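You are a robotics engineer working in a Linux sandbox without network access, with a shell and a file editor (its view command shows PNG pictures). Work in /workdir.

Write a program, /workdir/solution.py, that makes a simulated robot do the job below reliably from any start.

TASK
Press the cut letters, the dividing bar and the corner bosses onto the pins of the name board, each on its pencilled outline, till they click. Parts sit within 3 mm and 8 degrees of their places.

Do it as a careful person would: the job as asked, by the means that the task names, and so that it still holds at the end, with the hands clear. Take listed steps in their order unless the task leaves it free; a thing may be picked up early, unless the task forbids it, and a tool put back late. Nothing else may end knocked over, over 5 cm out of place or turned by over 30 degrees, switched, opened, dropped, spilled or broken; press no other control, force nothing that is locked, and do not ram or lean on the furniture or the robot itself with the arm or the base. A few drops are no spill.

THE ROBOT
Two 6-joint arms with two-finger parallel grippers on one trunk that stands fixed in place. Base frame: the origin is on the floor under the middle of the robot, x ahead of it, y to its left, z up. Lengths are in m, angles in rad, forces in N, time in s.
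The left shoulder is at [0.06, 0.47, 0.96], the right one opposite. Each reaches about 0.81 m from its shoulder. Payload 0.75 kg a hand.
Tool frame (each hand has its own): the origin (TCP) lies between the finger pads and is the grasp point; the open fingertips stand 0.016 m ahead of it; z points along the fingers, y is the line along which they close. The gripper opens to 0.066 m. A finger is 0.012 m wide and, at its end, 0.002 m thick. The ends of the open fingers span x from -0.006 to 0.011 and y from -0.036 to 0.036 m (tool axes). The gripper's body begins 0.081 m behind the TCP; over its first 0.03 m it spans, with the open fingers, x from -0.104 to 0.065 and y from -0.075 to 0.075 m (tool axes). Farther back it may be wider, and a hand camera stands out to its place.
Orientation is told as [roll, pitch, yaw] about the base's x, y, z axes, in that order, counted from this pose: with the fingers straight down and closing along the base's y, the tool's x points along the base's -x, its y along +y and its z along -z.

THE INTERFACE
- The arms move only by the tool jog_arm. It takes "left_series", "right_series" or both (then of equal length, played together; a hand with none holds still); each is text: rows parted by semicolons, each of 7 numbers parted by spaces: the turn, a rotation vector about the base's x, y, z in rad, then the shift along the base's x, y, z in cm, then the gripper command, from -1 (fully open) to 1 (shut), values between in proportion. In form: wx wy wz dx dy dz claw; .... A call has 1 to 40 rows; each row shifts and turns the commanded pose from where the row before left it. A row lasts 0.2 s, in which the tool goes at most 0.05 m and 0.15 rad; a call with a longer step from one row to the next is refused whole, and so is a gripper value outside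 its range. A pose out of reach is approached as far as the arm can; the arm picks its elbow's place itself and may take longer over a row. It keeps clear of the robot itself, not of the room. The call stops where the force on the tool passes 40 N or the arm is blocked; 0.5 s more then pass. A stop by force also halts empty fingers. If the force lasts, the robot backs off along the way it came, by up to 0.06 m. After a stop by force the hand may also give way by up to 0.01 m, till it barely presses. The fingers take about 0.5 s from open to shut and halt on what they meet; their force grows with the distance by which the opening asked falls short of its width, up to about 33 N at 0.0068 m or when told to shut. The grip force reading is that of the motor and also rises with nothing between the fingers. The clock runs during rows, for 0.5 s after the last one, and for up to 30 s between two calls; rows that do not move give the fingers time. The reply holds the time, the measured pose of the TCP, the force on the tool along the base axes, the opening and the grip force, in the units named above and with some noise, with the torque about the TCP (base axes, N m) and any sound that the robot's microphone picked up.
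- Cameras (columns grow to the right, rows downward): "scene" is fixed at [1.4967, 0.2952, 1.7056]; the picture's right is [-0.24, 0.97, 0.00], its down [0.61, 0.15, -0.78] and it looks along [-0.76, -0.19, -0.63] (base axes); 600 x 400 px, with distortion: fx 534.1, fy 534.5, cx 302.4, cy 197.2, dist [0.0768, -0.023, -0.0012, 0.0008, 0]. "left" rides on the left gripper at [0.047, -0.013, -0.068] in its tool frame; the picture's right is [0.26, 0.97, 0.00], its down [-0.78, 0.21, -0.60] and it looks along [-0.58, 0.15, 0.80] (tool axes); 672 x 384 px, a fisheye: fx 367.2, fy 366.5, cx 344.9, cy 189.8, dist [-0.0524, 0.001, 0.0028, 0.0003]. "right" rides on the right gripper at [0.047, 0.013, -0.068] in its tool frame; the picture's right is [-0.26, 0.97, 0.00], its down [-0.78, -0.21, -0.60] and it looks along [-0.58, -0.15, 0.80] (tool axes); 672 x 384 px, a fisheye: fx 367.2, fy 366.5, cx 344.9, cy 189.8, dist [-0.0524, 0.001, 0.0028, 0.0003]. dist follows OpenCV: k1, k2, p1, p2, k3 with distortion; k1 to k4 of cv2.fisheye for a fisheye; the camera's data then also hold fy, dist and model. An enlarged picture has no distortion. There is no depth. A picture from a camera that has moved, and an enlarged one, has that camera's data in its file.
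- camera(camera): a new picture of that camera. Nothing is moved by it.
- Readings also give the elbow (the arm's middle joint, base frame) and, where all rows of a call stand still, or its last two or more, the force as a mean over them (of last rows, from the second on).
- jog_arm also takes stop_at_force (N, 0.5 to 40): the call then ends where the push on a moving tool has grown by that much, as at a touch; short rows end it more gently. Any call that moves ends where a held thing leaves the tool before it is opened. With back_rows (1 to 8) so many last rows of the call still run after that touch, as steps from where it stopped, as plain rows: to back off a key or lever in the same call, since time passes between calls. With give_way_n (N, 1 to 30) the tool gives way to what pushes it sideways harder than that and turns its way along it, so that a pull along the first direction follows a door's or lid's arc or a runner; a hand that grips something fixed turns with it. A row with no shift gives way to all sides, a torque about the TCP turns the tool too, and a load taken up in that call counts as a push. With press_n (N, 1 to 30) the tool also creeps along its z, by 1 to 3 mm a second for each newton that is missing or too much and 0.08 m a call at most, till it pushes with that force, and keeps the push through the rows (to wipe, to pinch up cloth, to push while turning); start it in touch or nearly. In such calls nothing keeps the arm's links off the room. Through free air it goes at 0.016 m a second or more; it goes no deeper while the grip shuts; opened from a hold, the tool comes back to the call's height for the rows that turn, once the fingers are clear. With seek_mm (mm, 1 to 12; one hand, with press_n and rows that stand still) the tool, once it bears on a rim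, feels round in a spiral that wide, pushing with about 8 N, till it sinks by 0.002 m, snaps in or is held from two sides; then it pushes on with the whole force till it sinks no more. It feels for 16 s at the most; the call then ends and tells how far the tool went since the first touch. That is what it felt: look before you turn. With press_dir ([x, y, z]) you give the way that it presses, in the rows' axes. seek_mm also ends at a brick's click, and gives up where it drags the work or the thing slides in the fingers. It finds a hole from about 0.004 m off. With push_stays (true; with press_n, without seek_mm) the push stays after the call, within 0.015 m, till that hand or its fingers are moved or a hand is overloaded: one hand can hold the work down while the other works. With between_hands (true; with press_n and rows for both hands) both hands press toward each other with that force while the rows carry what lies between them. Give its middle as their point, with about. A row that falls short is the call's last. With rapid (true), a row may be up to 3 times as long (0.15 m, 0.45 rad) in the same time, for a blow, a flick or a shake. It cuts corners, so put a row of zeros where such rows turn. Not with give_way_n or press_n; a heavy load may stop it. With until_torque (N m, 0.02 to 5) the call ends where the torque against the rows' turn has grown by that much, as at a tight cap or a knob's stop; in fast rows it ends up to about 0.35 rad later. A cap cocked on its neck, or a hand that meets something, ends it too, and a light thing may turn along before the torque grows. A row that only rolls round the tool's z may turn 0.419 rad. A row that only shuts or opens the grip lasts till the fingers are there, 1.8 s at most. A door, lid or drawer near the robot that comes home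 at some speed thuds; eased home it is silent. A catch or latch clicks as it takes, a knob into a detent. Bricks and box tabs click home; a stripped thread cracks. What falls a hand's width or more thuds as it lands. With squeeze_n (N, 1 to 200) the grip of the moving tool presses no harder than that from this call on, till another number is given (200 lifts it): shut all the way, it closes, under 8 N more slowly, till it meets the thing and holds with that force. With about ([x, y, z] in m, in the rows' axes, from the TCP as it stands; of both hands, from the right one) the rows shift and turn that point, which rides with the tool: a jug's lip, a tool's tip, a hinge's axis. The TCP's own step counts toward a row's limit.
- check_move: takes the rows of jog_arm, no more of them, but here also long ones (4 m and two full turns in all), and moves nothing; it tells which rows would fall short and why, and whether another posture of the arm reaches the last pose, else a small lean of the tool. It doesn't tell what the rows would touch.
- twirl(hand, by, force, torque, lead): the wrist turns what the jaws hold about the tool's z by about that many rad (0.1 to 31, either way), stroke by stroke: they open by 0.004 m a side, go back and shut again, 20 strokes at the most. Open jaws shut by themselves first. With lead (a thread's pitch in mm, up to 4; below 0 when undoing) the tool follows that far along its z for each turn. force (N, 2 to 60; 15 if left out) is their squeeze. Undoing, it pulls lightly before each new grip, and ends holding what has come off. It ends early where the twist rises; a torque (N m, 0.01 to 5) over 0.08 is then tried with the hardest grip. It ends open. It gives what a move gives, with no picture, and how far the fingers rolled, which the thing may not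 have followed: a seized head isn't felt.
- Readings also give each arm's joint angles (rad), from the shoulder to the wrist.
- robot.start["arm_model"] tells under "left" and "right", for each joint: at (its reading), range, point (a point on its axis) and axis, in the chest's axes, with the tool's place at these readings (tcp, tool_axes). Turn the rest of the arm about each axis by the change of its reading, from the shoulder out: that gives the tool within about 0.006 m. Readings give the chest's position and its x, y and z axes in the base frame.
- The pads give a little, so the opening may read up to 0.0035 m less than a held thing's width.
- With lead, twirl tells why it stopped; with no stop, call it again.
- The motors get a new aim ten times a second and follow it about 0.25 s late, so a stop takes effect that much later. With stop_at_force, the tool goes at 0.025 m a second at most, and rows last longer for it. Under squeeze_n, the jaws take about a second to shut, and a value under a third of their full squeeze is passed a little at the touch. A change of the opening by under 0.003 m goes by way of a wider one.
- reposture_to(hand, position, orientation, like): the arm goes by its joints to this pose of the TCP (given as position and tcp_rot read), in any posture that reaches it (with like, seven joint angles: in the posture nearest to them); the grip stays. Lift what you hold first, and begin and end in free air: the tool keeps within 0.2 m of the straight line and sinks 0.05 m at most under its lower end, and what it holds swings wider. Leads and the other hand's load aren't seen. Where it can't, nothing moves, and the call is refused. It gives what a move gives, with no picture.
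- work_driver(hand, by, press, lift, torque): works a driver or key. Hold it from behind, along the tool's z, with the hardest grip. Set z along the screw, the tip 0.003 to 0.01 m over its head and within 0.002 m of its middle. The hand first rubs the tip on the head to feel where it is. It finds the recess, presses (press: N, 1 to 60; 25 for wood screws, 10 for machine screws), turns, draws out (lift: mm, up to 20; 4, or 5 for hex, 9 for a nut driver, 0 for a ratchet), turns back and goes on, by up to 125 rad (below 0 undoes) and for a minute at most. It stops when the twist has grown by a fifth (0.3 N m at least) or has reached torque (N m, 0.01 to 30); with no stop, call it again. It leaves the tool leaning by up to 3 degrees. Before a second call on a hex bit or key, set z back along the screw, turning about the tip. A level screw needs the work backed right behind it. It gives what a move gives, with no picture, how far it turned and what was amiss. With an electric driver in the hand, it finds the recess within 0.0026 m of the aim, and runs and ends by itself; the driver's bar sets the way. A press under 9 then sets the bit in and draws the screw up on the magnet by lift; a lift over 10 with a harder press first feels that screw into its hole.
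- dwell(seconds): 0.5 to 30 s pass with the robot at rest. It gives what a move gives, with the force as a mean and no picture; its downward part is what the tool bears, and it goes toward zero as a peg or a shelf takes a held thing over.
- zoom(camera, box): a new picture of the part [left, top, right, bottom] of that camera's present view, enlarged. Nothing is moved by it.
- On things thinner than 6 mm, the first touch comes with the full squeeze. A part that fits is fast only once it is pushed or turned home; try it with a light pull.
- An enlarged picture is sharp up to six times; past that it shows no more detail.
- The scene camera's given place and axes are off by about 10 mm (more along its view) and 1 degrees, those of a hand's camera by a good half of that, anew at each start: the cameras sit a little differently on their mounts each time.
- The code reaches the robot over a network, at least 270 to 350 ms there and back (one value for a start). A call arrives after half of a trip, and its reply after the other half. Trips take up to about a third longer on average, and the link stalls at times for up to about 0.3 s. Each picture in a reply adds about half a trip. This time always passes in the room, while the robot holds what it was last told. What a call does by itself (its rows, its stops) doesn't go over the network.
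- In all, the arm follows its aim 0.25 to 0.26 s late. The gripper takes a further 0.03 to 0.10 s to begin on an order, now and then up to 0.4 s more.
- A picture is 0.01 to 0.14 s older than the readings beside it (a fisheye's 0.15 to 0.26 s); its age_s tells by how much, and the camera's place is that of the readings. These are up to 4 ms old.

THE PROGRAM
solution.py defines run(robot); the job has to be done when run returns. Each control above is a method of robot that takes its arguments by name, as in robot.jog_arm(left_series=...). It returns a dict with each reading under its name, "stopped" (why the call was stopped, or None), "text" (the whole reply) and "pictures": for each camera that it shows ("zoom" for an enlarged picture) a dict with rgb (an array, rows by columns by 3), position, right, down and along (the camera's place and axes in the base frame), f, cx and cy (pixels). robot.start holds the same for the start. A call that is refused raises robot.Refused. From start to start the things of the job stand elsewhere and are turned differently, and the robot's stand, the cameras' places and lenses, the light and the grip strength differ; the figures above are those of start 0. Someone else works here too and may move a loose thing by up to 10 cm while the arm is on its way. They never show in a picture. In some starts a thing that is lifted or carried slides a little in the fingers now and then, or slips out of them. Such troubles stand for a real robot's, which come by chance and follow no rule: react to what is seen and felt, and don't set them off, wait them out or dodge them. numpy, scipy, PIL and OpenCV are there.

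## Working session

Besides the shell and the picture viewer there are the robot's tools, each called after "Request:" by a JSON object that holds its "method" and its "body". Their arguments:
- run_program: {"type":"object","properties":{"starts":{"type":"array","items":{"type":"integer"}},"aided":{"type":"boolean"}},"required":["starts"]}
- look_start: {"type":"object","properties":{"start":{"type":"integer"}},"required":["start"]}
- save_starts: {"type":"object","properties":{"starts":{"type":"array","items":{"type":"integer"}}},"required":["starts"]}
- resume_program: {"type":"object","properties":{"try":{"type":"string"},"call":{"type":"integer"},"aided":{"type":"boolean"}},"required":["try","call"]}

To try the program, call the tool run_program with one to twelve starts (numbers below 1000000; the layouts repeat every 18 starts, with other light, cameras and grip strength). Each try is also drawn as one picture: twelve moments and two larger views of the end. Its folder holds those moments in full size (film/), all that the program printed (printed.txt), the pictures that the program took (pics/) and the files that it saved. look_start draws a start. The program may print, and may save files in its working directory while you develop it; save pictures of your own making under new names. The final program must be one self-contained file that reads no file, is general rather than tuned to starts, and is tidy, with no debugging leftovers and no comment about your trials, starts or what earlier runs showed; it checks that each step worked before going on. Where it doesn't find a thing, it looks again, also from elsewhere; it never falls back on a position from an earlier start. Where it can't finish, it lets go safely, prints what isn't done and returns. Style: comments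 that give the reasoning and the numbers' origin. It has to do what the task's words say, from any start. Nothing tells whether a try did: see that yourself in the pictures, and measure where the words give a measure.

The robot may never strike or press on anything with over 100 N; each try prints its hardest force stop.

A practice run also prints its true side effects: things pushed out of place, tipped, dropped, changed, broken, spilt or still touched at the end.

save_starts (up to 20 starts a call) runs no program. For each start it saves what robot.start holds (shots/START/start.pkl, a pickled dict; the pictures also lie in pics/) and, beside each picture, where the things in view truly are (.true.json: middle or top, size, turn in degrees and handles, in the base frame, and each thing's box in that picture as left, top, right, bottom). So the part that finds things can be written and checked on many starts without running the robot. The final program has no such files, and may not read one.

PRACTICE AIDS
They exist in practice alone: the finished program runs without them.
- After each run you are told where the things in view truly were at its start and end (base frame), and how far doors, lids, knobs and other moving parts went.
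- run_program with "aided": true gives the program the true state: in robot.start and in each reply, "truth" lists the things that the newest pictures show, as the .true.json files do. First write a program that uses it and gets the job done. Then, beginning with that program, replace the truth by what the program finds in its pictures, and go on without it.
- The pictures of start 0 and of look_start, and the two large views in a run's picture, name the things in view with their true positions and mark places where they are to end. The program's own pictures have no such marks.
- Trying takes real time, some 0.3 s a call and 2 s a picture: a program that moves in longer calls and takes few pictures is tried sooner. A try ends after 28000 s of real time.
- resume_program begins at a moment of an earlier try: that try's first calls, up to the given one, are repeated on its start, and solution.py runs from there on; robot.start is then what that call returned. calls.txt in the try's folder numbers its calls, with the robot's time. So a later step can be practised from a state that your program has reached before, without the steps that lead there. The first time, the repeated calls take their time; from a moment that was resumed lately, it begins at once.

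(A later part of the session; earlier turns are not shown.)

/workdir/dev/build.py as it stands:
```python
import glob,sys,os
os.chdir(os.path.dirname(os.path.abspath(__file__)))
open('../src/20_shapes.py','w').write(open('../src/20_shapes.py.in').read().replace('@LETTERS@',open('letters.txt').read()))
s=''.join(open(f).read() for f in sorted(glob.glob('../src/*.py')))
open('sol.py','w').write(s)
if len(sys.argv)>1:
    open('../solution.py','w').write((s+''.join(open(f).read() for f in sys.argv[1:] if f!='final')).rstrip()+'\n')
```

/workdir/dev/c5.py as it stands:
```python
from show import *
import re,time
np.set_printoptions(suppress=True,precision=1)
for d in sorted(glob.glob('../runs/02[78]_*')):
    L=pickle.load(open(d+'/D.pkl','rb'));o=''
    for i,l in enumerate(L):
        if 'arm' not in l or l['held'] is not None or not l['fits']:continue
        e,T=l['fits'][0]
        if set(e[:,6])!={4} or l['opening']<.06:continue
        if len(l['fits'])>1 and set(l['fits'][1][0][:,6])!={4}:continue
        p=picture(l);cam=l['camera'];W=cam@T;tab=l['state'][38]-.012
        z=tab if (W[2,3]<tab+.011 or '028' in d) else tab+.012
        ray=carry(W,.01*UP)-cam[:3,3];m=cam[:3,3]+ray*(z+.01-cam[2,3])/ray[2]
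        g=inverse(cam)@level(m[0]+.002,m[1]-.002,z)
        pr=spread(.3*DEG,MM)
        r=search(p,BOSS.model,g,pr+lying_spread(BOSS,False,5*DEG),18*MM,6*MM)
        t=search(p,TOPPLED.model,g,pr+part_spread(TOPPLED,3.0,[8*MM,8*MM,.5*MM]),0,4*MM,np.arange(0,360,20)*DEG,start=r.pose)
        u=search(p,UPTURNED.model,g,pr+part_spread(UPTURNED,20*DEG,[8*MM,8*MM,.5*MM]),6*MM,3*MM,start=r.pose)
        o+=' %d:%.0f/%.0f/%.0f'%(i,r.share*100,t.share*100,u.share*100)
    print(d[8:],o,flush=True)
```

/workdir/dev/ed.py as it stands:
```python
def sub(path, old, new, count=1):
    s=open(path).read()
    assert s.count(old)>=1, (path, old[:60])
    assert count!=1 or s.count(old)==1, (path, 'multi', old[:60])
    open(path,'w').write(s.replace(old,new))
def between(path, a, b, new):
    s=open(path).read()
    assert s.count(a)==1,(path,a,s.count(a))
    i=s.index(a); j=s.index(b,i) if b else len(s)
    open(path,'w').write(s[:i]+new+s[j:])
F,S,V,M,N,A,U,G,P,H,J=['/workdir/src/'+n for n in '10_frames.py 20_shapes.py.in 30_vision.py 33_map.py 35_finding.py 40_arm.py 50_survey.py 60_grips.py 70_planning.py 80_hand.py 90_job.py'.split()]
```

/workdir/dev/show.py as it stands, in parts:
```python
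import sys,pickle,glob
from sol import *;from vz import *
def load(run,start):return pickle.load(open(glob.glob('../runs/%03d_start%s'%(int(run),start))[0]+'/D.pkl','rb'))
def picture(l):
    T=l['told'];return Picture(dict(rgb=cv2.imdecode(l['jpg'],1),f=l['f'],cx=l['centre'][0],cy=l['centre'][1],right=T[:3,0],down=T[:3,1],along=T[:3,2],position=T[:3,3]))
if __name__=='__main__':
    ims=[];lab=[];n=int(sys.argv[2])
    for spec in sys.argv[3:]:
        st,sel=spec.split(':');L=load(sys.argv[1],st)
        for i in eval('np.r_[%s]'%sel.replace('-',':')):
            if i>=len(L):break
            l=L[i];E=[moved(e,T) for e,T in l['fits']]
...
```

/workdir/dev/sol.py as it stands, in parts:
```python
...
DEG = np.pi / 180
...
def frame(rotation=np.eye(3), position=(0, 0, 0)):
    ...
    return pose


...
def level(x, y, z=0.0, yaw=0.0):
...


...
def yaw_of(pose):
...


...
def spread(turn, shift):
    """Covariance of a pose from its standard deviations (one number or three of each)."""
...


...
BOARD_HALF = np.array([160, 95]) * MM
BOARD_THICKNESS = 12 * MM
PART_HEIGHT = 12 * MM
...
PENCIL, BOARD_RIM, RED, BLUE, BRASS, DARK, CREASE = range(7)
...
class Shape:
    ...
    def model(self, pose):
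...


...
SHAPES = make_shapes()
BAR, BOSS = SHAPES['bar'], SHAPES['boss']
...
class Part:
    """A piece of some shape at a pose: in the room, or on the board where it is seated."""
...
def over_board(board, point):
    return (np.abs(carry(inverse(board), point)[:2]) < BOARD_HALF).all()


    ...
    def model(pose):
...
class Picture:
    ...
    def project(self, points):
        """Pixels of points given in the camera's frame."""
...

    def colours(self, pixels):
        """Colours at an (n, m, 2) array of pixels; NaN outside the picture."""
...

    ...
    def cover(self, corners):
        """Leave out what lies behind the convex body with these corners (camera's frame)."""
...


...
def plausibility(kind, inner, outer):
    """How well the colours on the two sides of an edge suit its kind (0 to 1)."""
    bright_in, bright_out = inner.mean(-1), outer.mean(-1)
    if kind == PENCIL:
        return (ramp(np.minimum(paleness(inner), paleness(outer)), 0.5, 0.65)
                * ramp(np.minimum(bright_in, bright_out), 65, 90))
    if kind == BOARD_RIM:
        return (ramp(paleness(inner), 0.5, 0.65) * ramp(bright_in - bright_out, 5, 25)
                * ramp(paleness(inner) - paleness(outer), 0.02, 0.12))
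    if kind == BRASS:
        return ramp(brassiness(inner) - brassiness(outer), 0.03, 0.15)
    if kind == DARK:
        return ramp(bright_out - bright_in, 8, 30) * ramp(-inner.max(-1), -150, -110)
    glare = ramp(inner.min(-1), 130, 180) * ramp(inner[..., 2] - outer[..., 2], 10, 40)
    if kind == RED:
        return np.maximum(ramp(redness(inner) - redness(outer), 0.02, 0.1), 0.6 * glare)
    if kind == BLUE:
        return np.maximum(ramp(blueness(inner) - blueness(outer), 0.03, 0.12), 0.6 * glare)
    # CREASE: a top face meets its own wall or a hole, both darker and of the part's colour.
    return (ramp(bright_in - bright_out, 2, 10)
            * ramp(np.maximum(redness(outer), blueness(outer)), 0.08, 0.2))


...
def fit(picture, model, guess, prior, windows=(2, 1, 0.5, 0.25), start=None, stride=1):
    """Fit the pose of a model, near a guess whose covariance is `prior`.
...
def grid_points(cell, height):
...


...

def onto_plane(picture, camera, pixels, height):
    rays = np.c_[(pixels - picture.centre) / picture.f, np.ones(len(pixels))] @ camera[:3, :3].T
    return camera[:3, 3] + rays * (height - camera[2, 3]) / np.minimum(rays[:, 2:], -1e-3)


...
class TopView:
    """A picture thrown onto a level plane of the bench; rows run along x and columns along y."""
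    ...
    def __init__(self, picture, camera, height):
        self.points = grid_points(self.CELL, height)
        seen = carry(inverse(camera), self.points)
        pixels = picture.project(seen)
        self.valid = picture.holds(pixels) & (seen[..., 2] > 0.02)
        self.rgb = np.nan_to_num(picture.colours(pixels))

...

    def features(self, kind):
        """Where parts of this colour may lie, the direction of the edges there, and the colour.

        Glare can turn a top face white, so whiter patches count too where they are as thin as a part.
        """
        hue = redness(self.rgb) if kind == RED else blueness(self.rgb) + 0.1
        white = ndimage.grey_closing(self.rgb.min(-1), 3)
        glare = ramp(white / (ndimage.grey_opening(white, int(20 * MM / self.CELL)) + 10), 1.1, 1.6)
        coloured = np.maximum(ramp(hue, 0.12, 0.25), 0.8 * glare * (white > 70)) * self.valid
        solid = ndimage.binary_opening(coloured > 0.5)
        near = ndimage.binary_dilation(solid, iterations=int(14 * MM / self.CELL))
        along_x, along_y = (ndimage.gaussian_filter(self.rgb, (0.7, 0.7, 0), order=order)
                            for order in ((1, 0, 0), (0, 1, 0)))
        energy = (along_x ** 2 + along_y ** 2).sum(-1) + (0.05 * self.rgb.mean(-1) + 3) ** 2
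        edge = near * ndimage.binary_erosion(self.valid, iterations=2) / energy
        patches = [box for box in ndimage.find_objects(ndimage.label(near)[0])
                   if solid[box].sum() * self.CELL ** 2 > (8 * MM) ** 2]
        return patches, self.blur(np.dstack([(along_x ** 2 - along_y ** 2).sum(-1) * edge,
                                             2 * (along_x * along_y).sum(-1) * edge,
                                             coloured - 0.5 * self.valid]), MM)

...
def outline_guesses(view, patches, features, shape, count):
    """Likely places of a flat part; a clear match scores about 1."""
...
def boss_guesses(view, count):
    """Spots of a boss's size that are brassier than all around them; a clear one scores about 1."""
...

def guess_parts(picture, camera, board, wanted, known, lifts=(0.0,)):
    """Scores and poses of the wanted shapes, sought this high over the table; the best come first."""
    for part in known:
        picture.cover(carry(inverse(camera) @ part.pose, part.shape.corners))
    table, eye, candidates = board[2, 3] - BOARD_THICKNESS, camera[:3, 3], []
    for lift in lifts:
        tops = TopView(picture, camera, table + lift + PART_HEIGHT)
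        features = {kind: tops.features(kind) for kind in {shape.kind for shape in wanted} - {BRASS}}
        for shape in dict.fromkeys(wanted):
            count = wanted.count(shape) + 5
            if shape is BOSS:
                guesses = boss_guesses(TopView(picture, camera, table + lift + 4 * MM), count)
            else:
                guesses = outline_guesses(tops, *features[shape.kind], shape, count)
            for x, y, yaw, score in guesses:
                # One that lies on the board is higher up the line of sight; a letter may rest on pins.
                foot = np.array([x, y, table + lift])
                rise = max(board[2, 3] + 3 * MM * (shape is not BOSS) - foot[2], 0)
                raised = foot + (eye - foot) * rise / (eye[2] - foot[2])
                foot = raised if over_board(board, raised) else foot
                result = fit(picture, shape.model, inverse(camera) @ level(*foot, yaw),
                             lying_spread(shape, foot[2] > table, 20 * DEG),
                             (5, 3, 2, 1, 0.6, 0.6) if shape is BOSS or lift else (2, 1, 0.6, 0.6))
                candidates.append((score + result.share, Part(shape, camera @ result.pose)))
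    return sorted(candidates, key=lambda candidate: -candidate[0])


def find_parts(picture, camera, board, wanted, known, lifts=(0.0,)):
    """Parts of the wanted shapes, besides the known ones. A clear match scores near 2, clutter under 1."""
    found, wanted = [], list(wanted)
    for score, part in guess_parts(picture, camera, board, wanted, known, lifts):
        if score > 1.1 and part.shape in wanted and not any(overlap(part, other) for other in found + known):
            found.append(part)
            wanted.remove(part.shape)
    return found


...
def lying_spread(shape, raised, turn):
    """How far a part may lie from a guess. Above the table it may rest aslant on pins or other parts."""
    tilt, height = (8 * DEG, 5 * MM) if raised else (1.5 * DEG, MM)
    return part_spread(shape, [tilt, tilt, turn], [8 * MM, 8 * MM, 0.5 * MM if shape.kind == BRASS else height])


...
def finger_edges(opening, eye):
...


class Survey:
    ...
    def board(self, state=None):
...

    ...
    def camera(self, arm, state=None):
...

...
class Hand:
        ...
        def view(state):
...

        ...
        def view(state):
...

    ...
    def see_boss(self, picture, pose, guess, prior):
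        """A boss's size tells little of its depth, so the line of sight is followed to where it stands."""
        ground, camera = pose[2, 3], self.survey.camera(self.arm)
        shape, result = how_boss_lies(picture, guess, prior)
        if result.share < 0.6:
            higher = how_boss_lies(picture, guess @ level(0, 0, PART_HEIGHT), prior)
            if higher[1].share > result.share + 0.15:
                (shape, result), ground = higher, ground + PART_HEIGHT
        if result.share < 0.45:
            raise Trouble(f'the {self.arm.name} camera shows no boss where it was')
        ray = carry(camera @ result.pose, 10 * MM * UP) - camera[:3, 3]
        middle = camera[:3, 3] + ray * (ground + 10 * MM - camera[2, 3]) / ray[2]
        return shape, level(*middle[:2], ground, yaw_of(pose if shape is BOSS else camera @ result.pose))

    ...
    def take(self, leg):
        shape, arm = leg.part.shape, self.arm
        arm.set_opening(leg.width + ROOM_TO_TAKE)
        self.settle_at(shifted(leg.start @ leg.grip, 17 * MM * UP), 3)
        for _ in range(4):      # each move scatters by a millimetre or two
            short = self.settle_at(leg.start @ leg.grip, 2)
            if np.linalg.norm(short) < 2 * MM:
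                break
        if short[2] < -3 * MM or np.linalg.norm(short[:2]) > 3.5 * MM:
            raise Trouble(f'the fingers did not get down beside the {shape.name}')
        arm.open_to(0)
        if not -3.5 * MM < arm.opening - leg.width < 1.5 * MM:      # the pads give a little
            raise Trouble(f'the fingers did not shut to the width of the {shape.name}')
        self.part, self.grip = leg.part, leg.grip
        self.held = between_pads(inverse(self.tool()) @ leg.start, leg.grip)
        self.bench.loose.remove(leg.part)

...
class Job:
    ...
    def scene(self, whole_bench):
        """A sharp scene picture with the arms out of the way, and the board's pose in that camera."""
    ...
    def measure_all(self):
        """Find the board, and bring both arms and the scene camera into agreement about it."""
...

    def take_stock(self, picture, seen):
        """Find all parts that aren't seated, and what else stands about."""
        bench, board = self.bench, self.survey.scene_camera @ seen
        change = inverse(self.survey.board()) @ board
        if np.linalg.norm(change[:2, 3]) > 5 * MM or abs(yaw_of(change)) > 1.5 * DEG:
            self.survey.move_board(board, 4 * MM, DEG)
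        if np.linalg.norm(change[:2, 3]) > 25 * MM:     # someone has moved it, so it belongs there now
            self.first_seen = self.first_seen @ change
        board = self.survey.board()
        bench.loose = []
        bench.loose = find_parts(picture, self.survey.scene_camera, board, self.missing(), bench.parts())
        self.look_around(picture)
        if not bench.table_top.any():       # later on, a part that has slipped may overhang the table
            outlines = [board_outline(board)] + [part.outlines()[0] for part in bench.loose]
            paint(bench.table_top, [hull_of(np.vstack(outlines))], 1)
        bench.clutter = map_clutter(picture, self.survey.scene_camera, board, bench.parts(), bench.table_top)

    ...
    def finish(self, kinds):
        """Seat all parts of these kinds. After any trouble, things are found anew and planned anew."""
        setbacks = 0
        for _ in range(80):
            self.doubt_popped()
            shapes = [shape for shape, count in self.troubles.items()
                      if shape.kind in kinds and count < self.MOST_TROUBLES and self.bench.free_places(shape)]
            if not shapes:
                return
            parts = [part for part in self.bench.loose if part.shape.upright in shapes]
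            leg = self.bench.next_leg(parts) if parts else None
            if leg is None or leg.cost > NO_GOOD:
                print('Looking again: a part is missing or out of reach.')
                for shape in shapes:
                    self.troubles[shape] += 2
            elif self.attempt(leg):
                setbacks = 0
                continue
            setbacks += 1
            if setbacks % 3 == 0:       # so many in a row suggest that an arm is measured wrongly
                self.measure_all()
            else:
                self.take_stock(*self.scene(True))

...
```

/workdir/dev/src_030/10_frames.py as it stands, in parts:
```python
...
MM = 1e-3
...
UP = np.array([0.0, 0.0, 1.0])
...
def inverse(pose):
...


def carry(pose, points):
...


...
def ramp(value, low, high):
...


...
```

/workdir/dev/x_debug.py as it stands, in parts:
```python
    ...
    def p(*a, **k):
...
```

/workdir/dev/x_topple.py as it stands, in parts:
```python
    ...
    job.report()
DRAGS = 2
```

```bash
cd /workdir/dev; cat > /tmp/e1.py <<'EOF'
import sys; sys.path.insert(0,'/workdir/dev')
from ed import *
sub(S, "    return (np.abs(carry(inverse(board), point)[:2]) < BOARD_HALF).all()", "    return (np.abs(carry(inverse(board), point)[..., :2]) < BOARD_HALF).all(-1)")
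sub(N, '''    def features(self, kind):
        """Where parts of this colour may lie, the direction of the edges there, and the colour.

        Glare can turn a top face white, so whiter patches count too where they are as thin as a part.
        """
''', '''    def features(self, kind, board):
        """Where parts of this colour may lie, the direction of the edges there, and the colour.

        Glare can turn a top face white, so beside the board whiter patches count too where they are
        as thin as a part.
        """
''')
sub(N, '''        coloured = np.maximum(ramp(hue, 0.12, 0.25), 0.8 * glare * (white > 70)) * self.valid
''', '''        glare *= (white > 70) & ~over_board(board, along_sight(self.eye, self.points, board[2, 3]))
        coloured = np.maximum(ramp(hue, 0.12, 0.25), 0.8 * glare) * self.valid
''')
sub(N, '''        self.points = grid_points(self.CELL, height)
''', '''        self.eye, self.points = camera[:3, 3], grid_points(self.CELL, height)
''')
sub(N, '''def onto_plane(picture, camera, pixels, height):
    rays = np.c_[(pixels - picture.centre) / picture.f, np.ones(len(pixels))] @ camera[:3, :3].T
    return camera[:3, 3] + rays * (height - camera[2, 3]) / np.minimum(rays[:, 2:], -1e-3)
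''', '''def along_sight(eye, points, height):
    """Where the lines of sight from the eye to these points are at this height."""
    return eye + (points - eye) * (height - eye[2]) / np.minimum(points[..., 2:] - eye[2], -1e-3)


def onto_plane(picture, camera, pixels, height):
    rays = np.c_[(pixels - picture.centre) / picture.f, np.ones(len(pixels))]
    return along_sight(camera[:3, 3], carry(camera, rays), height)
''')
sub(N, "tops.features(kind) for kind", "tops.features(kind, board) for kind")
sub(N, '''                rise = max(board[2, 3] + 3 * MM * (shape is not BOSS) - foot[2], 0)
                raised = foot + (eye - foot) * rise / (eye[2] - foot[2])
''', '''                raised = along_sight(eye, foot, max(board[2, 3] + 3 * MM * (shape is not BOSS), foot[2]))
''')
sub(N, '''                candidates.append((score + result.share, Part(shape, camera @ result.pose)))
''', '''                if shows_colour(picture, shape, result.pose):
                    candidates.append((score + result.share, Part(shape, camera @ result.pose)))
''')
sub(N, '''def guess_parts(''', '''def shows_colour(picture, shape, pose):
    """Glare spares a part's walls: their hue measures 0.13 or more, and that of white things under 0."""
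    walls = picture.project(carry(pose, shape.outline[:, :3] + 6 * MM * UP))
    hue = {RED: redness, BLUE: blueness, BRASS: brassiness}[shape.kind]
    return (hue(np.nan_to_num(picture.colours(walls[None]))) > 0.05).mean() > 0.1


def guess_parts(''')
sub(H, '''        ray = carry(camera @ result.pose, 10 * MM * UP) - camera[:3, 3]
        middle = camera[:3, 3] + ray * (ground + 10 * MM - camera[2, 3]) / ray[2]
''', '''        middle = along_sight(camera[:3, 3], carry(camera @ result.pose, 10 * MM * UP), ground + 10 * MM)
''')
sub(V, "        return ramp(bright_out - bright_in, 8, 30) * ramp(-inner.max(-1), -150, -110)", "        return ramp(outer.max(-1) - inner.max(-1), 8, 30) * ramp(-inner.max(-1), -150, -110)")
EOF
python3 /tmp/e1.py; python3 build.py; cat ../src/10_frames.py | sed -n 1,106p; head -12 f4.py > f5.py; python3 f5.py
```

```text
import contextlib
import itertools

import cv2
import numpy as np
from scipy import ndimage
from scipy.spatial.transform import Rotation

MM = 1e-3
DEG = np.pi / 180
UP = np.array([0.0, 0.0, 1.0])


# ---------------------------------------------------------------------------------------------
# Frames. A pose is a 4 x 4 matrix; a small change of one is [turn (3), shift (3)] in its own axes.
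# ---------------------------------------------------------------------------------------------

def frame(rotation=np.eye(3), position=(0, 0, 0)):
    rotation, position = np.asarray(rotation), np.asarray(position)
    pose = np.zeros(np.broadcast_shapes(rotation.shape[:-2], position.shape[:-1]) + (4, 4))
    pose[..., :3, :3], pose[..., :3, 3], pose[..., 3, 3] = rotation, position, 1
    return pose


def about(axis, angle):
    """Rotation about axis 0, 1 or 2; the angle may be an array."""
    i, j = (axis + 1) % 3, (axis + 2) % 3
    rotation = np.zeros(np.shape(angle) + (3, 3))
    rotation[..., axis, axis] = 1
    rotation[..., i, i] = rotation[..., j, j] = np.cos(angle)
    rotation[..., j, i], rotation[..., i, j] = np.sin(angle), -np.sin(angle)
    return rotation


def level(x, y, z=0.0, yaw=0.0):
    return frame(about(2, yaw), (x, y, z))


def shifted(pose, shift):
    """The pose moved along the axes of the frame that it is given in."""
    return frame(pose[..., :3, :3], pose[..., :3, 3] + shift)


def inverse(pose):
    back = np.swapaxes(pose[..., :3, :3], -1, -2)
    return frame(back, -(back @ pose[..., :3, 3:])[..., 0])


def carry(pose, points):
    return np.asarray(points) @ pose[:3, :3].T + pose[:3, 3]


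def carry_all(poses, points):
    """The same points under each of many poses."""
    return points @ np.swapaxes(poses[..., :3, :3], -1, -2) + poses[..., None, :3, 3]


def turn_of(rotation):
    return Rotation.from_matrix(rotation).as_rotvec()


def turned(vector):
    return Rotation.from_rotvec(vector).as_matrix()


def yaw_of(pose):
    return np.arctan2(pose[..., 1, 0], pose[..., 0, 0])


def tilt_of(pose):
    return np.arccos(np.clip(pose[2, 2], -1, 1))


def nudge(change):
    return frame(turned(change[:3]), change[3:])


def change_between(a, b):
    step = inverse(a) @ b
    return np.r_[turn_of(step[:3, :3]), step[:3, 3]]


def adjoint(pose):
    """Carries a small change of the child frame over into the parent's axes."""
    rotation = pose[:3, :3]
    return np.block([[rotation, np.zeros((3, 3))],
                     [np.cross(pose[:3, 3], rotation.T).T, rotation]])


def spread(turn, shift):
    """Covariance of a pose from its standard deviations (one number or three of each)."""
    return np.diag(np.r_[np.broadcast_to(turn, 3), np.broadcast_to(shift, 3)] ** 2.0)


def unit(vectors):
    return vectors / (np.linalg.norm(vectors, axis=-1, keepdims=True) + 1e-12)


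def ramp(value, low, high):
    return np.clip((value - low) / (high - low), 0, 1)


def wrap(angle):
    return (angle + np.pi) % (2 * np.pi) - np.pi


85 1.14 [573.  80. 768.] 76 11 [-0.02  0.22  0.24]
87 1.14 [573.  80. 768.] 76 11 [-0.02  0.22  0.24]
99 1.11 [571.  79. 766.] 77 10 [-0.02  0.21  0.23]
101 1.09 [576.  79. 769.] 69 17 [-0.02  0.21  0.24]
```

```bash
cd /workdir/dev; cat > f6.py <<'EOF'
from show import *
import sol
np.set_printoptions(suppress=True,precision=2)
L=load(31,22);l=L[85];p=picture(l);cam=l['camera'];board=l['board']
seated=[Part(SHAPES[n],board@q) for n,q in l['seated']]
f0=sol.fit;R=[]
def f(p,m,g,*a,**k):
    r=f0(p,m,g,*a,**k);R.append((g,r));print((cam@g)[:3,3]*1e3,yaw_of(cam@g)/DEG,'->',(cam@r.pose)[:3,3]*1e3,yaw_of(cam@r.pose)/DEG,r.share,r.found);return r
sol.fit=f
c=guess_parts(p,cam,board,[BAR],seated)
im=np.uint8(p.rgb).copy();im[p.blind>0]//=2
px=p.project(carry(inverse(cam),board[:3,3])).astype(int)
im=cv2.resize(im,None,fx=3,fy=3,interpolation=cv2.INTER_CUBIC)
for T,col in((R[0][0],(0,255,0)),(R[0][1].pose,(255,255,0))):
    for u in p.project(carry(T,BAR.model(T)[::3,:3])): cv2.circle(im,tuple(np.int32(u*3+1)),1,col,-1)
cv2.imwrite('../v/a.png',im[(px[1]-100)*3:(px[1]+100)*3,(px[0]-230)*3:(px[0]+230)*3,::-1])
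EOF
python3 f6.py
```

```text
[560.73  75.9  757.83] 88.65276850346288 -> [572.54  79.99 767.6 ] 75.63583222810996 0.15548013691645657 91.73328078070938
[672.   595.5  742.83] 105.53901012317012 -> [677.03 598.64 742.72] 94.18428342939268 0.10785295158990006 28.688885122913415
[798.   544.5  742.83] 37.99404364434124 -> [796.05 543.63 742.71] 32.582063413350085 0.0969115876817602 29.848769005982142
[808.5  531.   742.83] 23.218582227097425 -> [798.45 532.4  742.92] 22.315533930585044 0.09349268338486376 33.189902601626635
[798.   535.5  742.83] 29.55092283448763 -> [799.89 534.86 742.7 ] 23.122869344275273 0.08467852679522381 28.96005616396654
[798.   586.5  742.83] 65.43418627636545 -> [811.11 577.06 742.58] 50.64719990848853 0.1149014721345981 21.486575289169846
```

View /workdir/v/a.png

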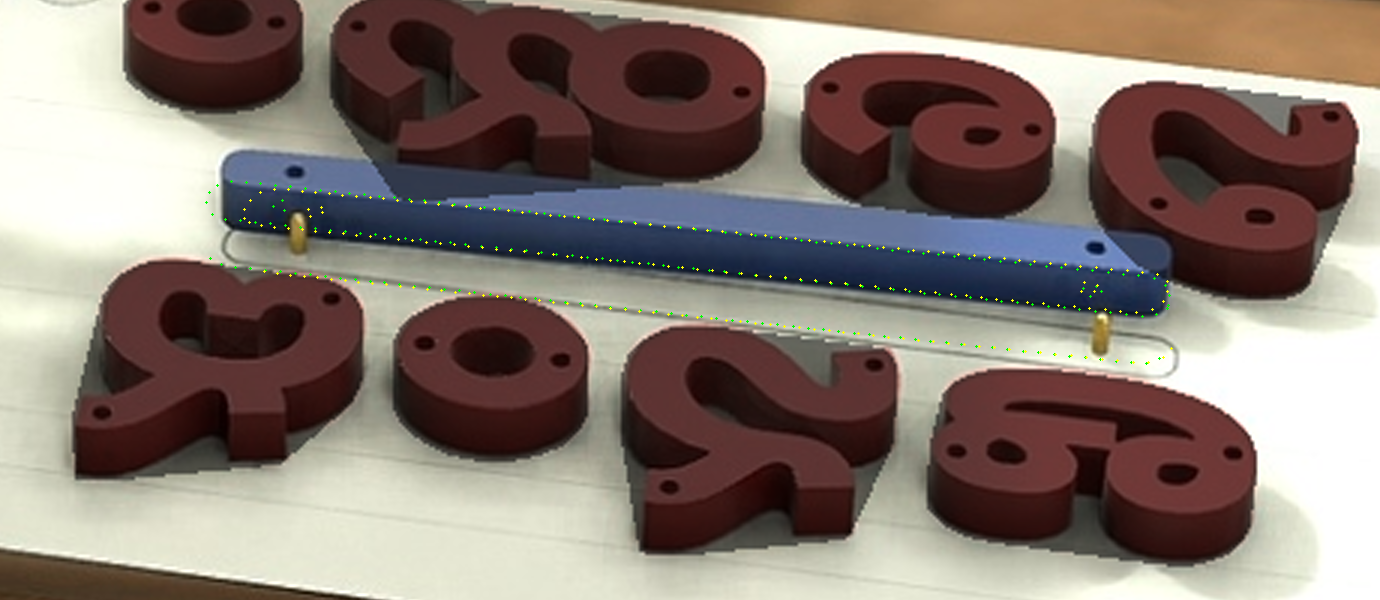

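```bash
cd /workdir/dev; cat > /tmp/e1.py <<'EOF'
import sys; sys.path.insert(0,'/workdir/dev')
from ed import *
between(N, "def guess_parts(", "def find_parts(", '''def fit_guess(picture, camera, board, shape, guess):
    """Fit a part to a guess from a top view.

    One that lies on the board is higher up the line of sight, and a letter there may rest on pins.
    The bar's wall looks like its top, so the bar is also tried one width to either side.
    """
    foot, table = guess[:3, 3], board[2, 3] - BOARD_THICKNESS
    raised = along_sight(camera[:3, 3], foot, max(board[2, 3] + 3 * MM * (shape is not BOSS), foot[2]))
    pose = inverse(camera) @ frame(guess[:3, :3], raised if over_board(board, raised) else foot)
    lifted = foot[2] > table + MM
    prior = lying_spread(shape, lifted or over_board(board, raised), 20 * DEG)
    windows = (5, 3, 2, 1, 0.6, 0.6) if shape is BOSS or lifted else (2, 1, 0.6, 0.6)
    return max((fit(picture, shape.model, pose @ level(0, y * MM), prior, windows)
                for y in ((0, -12, 12) if shape is BAR else (0,))), key=lambda one: one.found)


def guess_parts(picture, camera, board, wanted, known, lifts=(0.0,)):
    """Scores and poses of the wanted shapes, sought this high over the table; the best come first."""
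    for part in known:
        picture.cover(carry(inverse(camera) @ part.pose, part.shape.corners))
    candidates = []
    for height in board[2, 3] - BOARD_THICKNESS + np.array(lifts):
        tops = TopView(picture, camera, height + PART_HEIGHT)
        kinds = {shape.kind for shape in wanted} - {BRASS}
        features = {kind: tops.features(kind, board) for kind in kinds}
        for shape in dict.fromkeys(wanted):
            count = wanted.count(shape) + 5
            if shape is BOSS:
                guesses = boss_guesses(TopView(picture, camera, height + 4 * MM), count)
            else:
                guesses = outline_guesses(tops, *features[shape.kind], shape, count)
            for x, y, yaw, score in guesses:
                result = fit_guess(picture, camera, board, shape, level(x, y, height, yaw))
                if shows_colour(picture, shape, result.pose):
                    candidates.append((score + result.share, Part(shape, camera @ result.pose)))
    return sorted(candidates, key=lambda candidate: -candidate[0])


''')
sub(N, "    tilt, height = (8 * DEG, 5 * MM) if raised else (1.5 * DEG, MM)", "    tilt, height = (min(8 * DEG, 5 * MM / shape.radius), 5 * MM) if raised else (1.5 * DEG, MM)")
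sub(H, '''            if np.linalg.norm(short) < 2 * MM:
                break
        if short[2]''', '''            if np.linalg.norm(short) < 2 * MM or short[2] < -5 * MM and arm.force[2] > 8:
                break
        if short[2]''')
sub(J, '''            if setbacks % 3 == 0:       # so many in a row suggest that an arm is measured wrongly
                self.measure_all()
''', '''            if setbacks % 3 == 0:       # so many in a row suggest that an arm is measured wrongly
                self.measure_again()
''')
sub(J, '''    def take_stock(self''', '''    def measure_again(self):
        """Like measure_all, but if that fails the measures so far are better than none."""
        kept = copy.deepcopy(vars(self.survey))
        try:
            self.measure_all()
        except Trouble as trouble:
            print(f'Keeping the earlier measures: {trouble}.')
            vars(self.survey).update(kept)
            self.take_stock(*self.scene(True))

    def take_stock(self''')
sub(F, "import contextlib\n", "import contextlib\nimport copy\n")
EOF
python3 /tmp/e1.py; python3 build.py; python3 f5.py; cat > f7.py <<'EOF'
from show import *
import sol
# finger shares with the new DARK measure, right start vs. best
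for run,st,idx in ((31,24,range(56,85)),(27,50,range(0,13))):
    L=load(run,st);o=''
    for i in idx:
        l=L[i]
        if 'arm' not in l: continue
        p=picture(l);T=l['fits'][0][1]
        model=lambda pose: finger_edges(l['opening'], inverse(pose)[:3,3])
        r=fit(p,model,T,spread(0.6*DEG,4*MM),(1.5,1,.5,.25))
        o+=' %d:%.2f'%(i,r.share)
    print(o)
EOF
python3 f7.py
```

```text
85 1.88 [541.  76. 751.] 89 0 [0.18 0.22 0.23]
87 1.87 [541.  76. 752.] 89 0 [0.18 0.22 0.23]
99 1.87 [541.  76. 751.] 89 0 [0.17 0.21 0.23]
101 1.84 [541.  76. 751.] 89 0 [0.18 0.21 0.23]
 56:0.94 57:0.86 58:0.95 59:0.98 60:0.96 61:0.80 62:0.94 63:0.91 64:0.81 65:0.97 66:0.87 67:0.96 68:0.99 69:0.96 70:0.94 71:0.95 72:0.80 73:0.91 74:0.94 75:0.82 76:0.99 77:0.85 78:0.93 79:0.94 80:0.95 81:0.74 82:0.86 83:0.94 84:0.81
 0:0.99 1:0.99 2:0.90 3:1.00 4:0.88 5:0.67 6:0.99 7:0.85 8:0.89 9:0.99 10:0.88 11:0.82 12:0.99
```

```bash
cd /workdir/dev; sed -i 's/^DRAGS = 2/DRAGS = 0/' x_topple.py; python3 build.py x_debug.py x_topple.py; timeout 550 python3 c5.py
```

```text
027_start48  69:93/48/33 74:94/47/28 80:96/45/50 85:98/47/50
027_start49  69:94/47/57 74:91/39/46 79:93/48/49 84:90/40/26
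027_start50  74:97/49/50 79:96/41/50 84:89/41/44 90:85/34/42
027_start51  82:86/42/24 91:96/45/52 97:96/41/49 102:85/39/44 111:98/46/31
027_start52  72:87/46/13 79:91/47/47 84:83/37/44 91:84/46/46 94:86/43/45 97:91/43/46 99:90/50/47
027_start53  75:87/46/46 80:89/38/34 85:82/41/45 92:84/44/30
027_start54  74:97/40/52 79:96/50/50 84:96/49/50 89:93/48/32
027_start55  72:92/48/54 77:92/44/47 82:96/49/50 87:93/44/31
027_start64  62:95/48/46 67:95/41/27 72:92/40/23 77:94/47/37
027_start65  73:93/46/48 78:93/44/28 85:89/37/34 87:96/48/50 92:94/44/25
028_start18  12:96/40/50 13:97/44/50 14:93/40/32 15:94/51/38 16:13/15/24 17:28/37/32 18:17/23/10 19:70/49/79 21:95/41/38 26:97/44/50 31:94/48/31 38:59/43/83 39:19/21/30 40:15/14/29 41:9/11/17 42:54/47/70 44:57/42/82 45:13/21/39 46:24/37/24 47:16/20/11 48:54/49/71 50:45/41/76 57:18/22/40 58:30/40/34 59:16/21/11 60:55/46/72 62:50/37/79 63:18/20/4 64:20/21/17 65:15/20/10 66:55/45/72 68:72/37/78 70:80/45/89 73:39/35/81
028_start21  10:96/48/51 11:92/50/50 12:95/41/48 13:90/46/28 15:96/49/53 20:95/47/49 25:41/76/27 26:41/87/32 27:42/81/35 28:42/45/29 29:38/80/25 30:93/46/47 35:44/86/46 36:46/77/23 37:41/73/35 38:94/47/49
028_start25  18:95/48/52 19:91/44/30 20:93/46/56 21:86/46/44 23:96/50/29 28:91/49/48 35:43/75/27 36:29/56/35 37:39/64/20 38:88/38/46 45:42/78/23 46:51/82/26 47:46/80/24 48:94/45/48
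028_start46  12:97/48/51 13:97/47/38 14:89/47/46 15:94/48/52 17:96/47/62 22:98/48/30 29:90/39/48 34:71/47/79 48:27/37/77 50:31/32/74 58:25/37/77 60:26/33/75 62:47/30/70
```

Request:
{"method": "run_program", "body": {"starts": [46,18,21], "aided": true}}

```text
start 46: the program ran to its end; ended at 843 s after 437 calls; force stops 0; side effects: none; picture: runs/032_start46/film.png
truly, at the start (base frame, m): name board middle [0.451, 0.17, 0.75], turned -93.0 degrees; cut letter middle [0.54, -0.31, 0.746], turned 149.0 degrees; cut letter middle [0.525, 0.56, 0.746], turned -177.0 degrees; cut letter middle [0.47, -0.13, 0.746], turned 79.0 degrees; cut letter middle [0.486, -0.055, 0.746], turned -83.0 degrees; cut letter middle [0.629, 0.035, 0.746], turned 115.0 degrees; cut letter middle [0.624, 0.329, 0.747], turned -142.0 degrees; cut letter middle [0.585, 0.404, 0.746], turned 2.0 degrees; cut letter middle [0.408, 0.427, 0.746], turned -11.0 degrees; dividing bar middle [0.47, -0.239, 0.746], turned -3.0 degrees; corner boss middle [0.569, -0.101, 0.748], turned 59.0 degrees; corner boss middle [0.394, -0.042, 0.748], turned 106.0 degrees; corner boss middle [0.384, 0.512, 0.748], turned -74.0 degrees; corner boss middle [0.458, 0.467, 0.748], turned -114.0 degrees; clip jaw middle [0.62, 0.487, 0.754], turned to -0.0 degrees (shut 0.0, open 40.0); binder clip middle [0.625, 0.485, 0.748], turned 160.0 degrees
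truly, at the end (base frame, m): name board middle [0.448, 0.17, 0.75], turned -94.0 degrees; cut letter middle [0.54, -0.31, 0.746], turned 149.0 degrees; cut letter middle [0.525, 0.56, 0.746], turned -177.0 degrees; cut letter middle [0.47, -0.13, 0.746], turned 79.0 degrees; cut letter middle [0.486, -0.055, 0.746], turned -83.0 degrees; cut letter middle [0.629, 0.035, 0.746], turned 115.0 degrees; cut letter middle [0.624, 0.329, 0.747], turned -142.0 degrees; cut letter middle [0.585, 0.404, 0.746], turned 2.0 degrees; cut letter middle [0.414, 0.433, 0.746], turned -9.0 degrees; dividing bar middle [0.47, -0.239, 0.746], turned -3.0 degrees; corner boss middle [0.359, 0.029, 0.761], turned 90.0 degrees; corner boss middle [0.519, 0.019, 0.761], turned 37.0 degrees; corner boss middle [0.378, 0.321, 0.761], turned -108.0 degrees; corner boss middle [0.538, 0.31, 0.761], turned -162.0 degrees
truly, parts that move: clip jaw turns from 0 (shut) to 40 (open) degrees: -0 at the start, -0 to -0 on the way, -0 at the end
Not pressed on: aa, na, o, da, ni, la, ya, o, bar.
sim 843 real 686

start 18: the program ran to its end; ended at 670 s after 384 calls; force stops 0; side effects: none; picture: runs/032_start18/film.png
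truly, at the start (base frame, m): name board middle [0.557, 0.036, 0.75], turned -90.0 degrees; cut letter middle [0.716, -0.356, 0.746], turned 5.0 degrees; cut letter middle [0.532, 0.263, 0.746], turned -163.0 degrees; cut letter middle [0.725, -0.198, 0.746], turned -67.0 degrees; cut letter middle [0.612, -0.195, 0.746], turned -147.0 degrees; cut letter middle [0.622, -0.328, 0.746], turned -179.0 degrees; cut letter middle [0.623, 0.477, 0.746], turned -13.0 degrees; cut letter middle [0.612, 0.268, 0.746], turned -93.0 degrees; cut letter middle [0.564, 0.374, 0.746], turned -154.0 degrees; dividing bar middle [0.477, -0.326, 0.746], turned 81.0 degrees; corner boss middle [0.5, -0.157, 0.748], turned 83.0 degrees; corner boss middle [0.564, -0.336, 0.748], turned -151.0 degrees; corner boss middle [0.647, 0.398, 0.748], turned -154.0 degrees; corner boss middle [0.682, 0.17, 0.748], turned -7.0 degrees
truly, at the end (base frame, m): name board middle [0.557, 0.036, 0.75], turned -89.0 degrees; cut letter middle [0.716, -0.356, 0.746], turned 5.0 degrees; cut letter middle [0.532, 0.263, 0.746], turned -163.0 degrees; cut letter middle [0.725, -0.198, 0.746], turned -67.0 degrees; cut letter middle [0.612, -0.195, 0.746], turned -147.0 degrees; cut letter middle [0.622, -0.328, 0.746], turned -179.0 degrees; cut letter middle [0.623, 0.477, 0.746], turned -13.0 degrees; cut letter middle [0.612, 0.268, 0.746], turned -93.0 degrees; cut letter middle [0.564, 0.374, 0.746], turned -154.0 degrees; dividing bar middle [0.477, -0.326, 0.746], turned 81.0 degrees; corner boss middle [0.639, -0.109, 0.761], turned 66.0 degrees; corner boss middle [0.479, -0.111, 0.761], turned -123.0 degrees; corner boss middle [0.635, 0.183, 0.761], turned -171.0 degrees; corner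 boss middle [0.475, 0.181, 0.761], turned 26.0 degrees
truly, parts that move: clip jaw turns from 0 (shut) to 40 (open) degrees: -0 at the start, -0 to -0 on the way, -0 at the end
Not pressed on: aa, na, o, da, ni, la, ya, o, bar.
sim 670 real 557

start 21: the program ran to its end; ended at 798 s after 419 calls; force stops 0; side effects: none; picture: runs/032_start21/film.png
truly, at the start (base frame, m): name board middle [0.424, 0.184, 0.75], turned -93.0 degrees; cut letter middle [0.32, -0.117, 0.746], turned 8.0 degrees; cut letter middle [0.501, 0.459, 0.746], turned 80.0 degrees; cut letter middle [0.431, -0.129, 0.746], turned 20.0 degrees; cut letter middle [0.337, -0.269, 0.746], turned -108.0 degrees; cut letter middle [0.431, -0.032, 0.746], turned -159.0 degrees; cut letter middle [0.337, 0.417, 0.746], turned -26.0 degrees; cut letter middle [0.429, 0.541, 0.746], turned 3.0 degrees; cut letter middle [0.332, 0.544, 0.746], turned 45.0 degrees; dividing bar middle [0.402, -0.183, 0.746], turned 0.0 degrees; corner boss middle [0.319, -0.019, 0.748], turned 8.0 degrees; corner boss middle [0.532, -0.263, 0.748], turned -162.0 degrees; corner boss middle [0.402, 0.417, 0.748], turned 115.0 degrees; corner boss middle [0.497, 0.382, 0.748], turned -149.0 degrees; clip jaw middle [0.57, 0.537, 0.754], turned to -0.0 degrees (shut 0.0, open 40.0); set square middle [0.593, 0.376, 0.741], turned 102.0 degrees
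truly, at the end (base frame, m): name board middle [0.424, 0.187, 0.75], turned -93.0 degrees; cut letter middle [0.32, -0.117, 0.746], turned 8.0 degrees; cut letter middle [0.501, 0.459, 0.746], turned 80.0 degrees; cut letter middle [0.431, -0.129, 0.746], turned 20.0 degrees; cut letter middle [0.337, -0.269, 0.746], turned -108.0 degrees; cut letter middle [0.431, -0.032, 0.746], turned -159.0 degrees; cut letter middle [0.337, 0.417, 0.746], turned -26.0 degrees; cut letter middle [0.429, 0.541, 0.746], turned 3.0 degrees; cut letter middle [0.332, 0.544, 0.746], turned 45.0 degrees; dividing bar middle [0.402, -0.183, 0.746], turned 0.0 degrees; corner boss middle [0.337, 0.045, 0.761], turned -30.0 degrees; corner boss middle [0.497, 0.037, 0.761], turned 50.0 degrees; corner boss middle [0.51, 0.329, 0.761], turned 133.0 degrees; corner boss middle [0.35, 0.336, 0.761], turned -166.0 degrees
truly, parts that move: clip jaw turns from 0 (shut) to 40 (open) degrees: -0 at the start, -0 to -0 on the way, -0 at the end
Not pressed on: aa, na, o, da, ni, la, ya, o, bar.
sim 798 real 655
```

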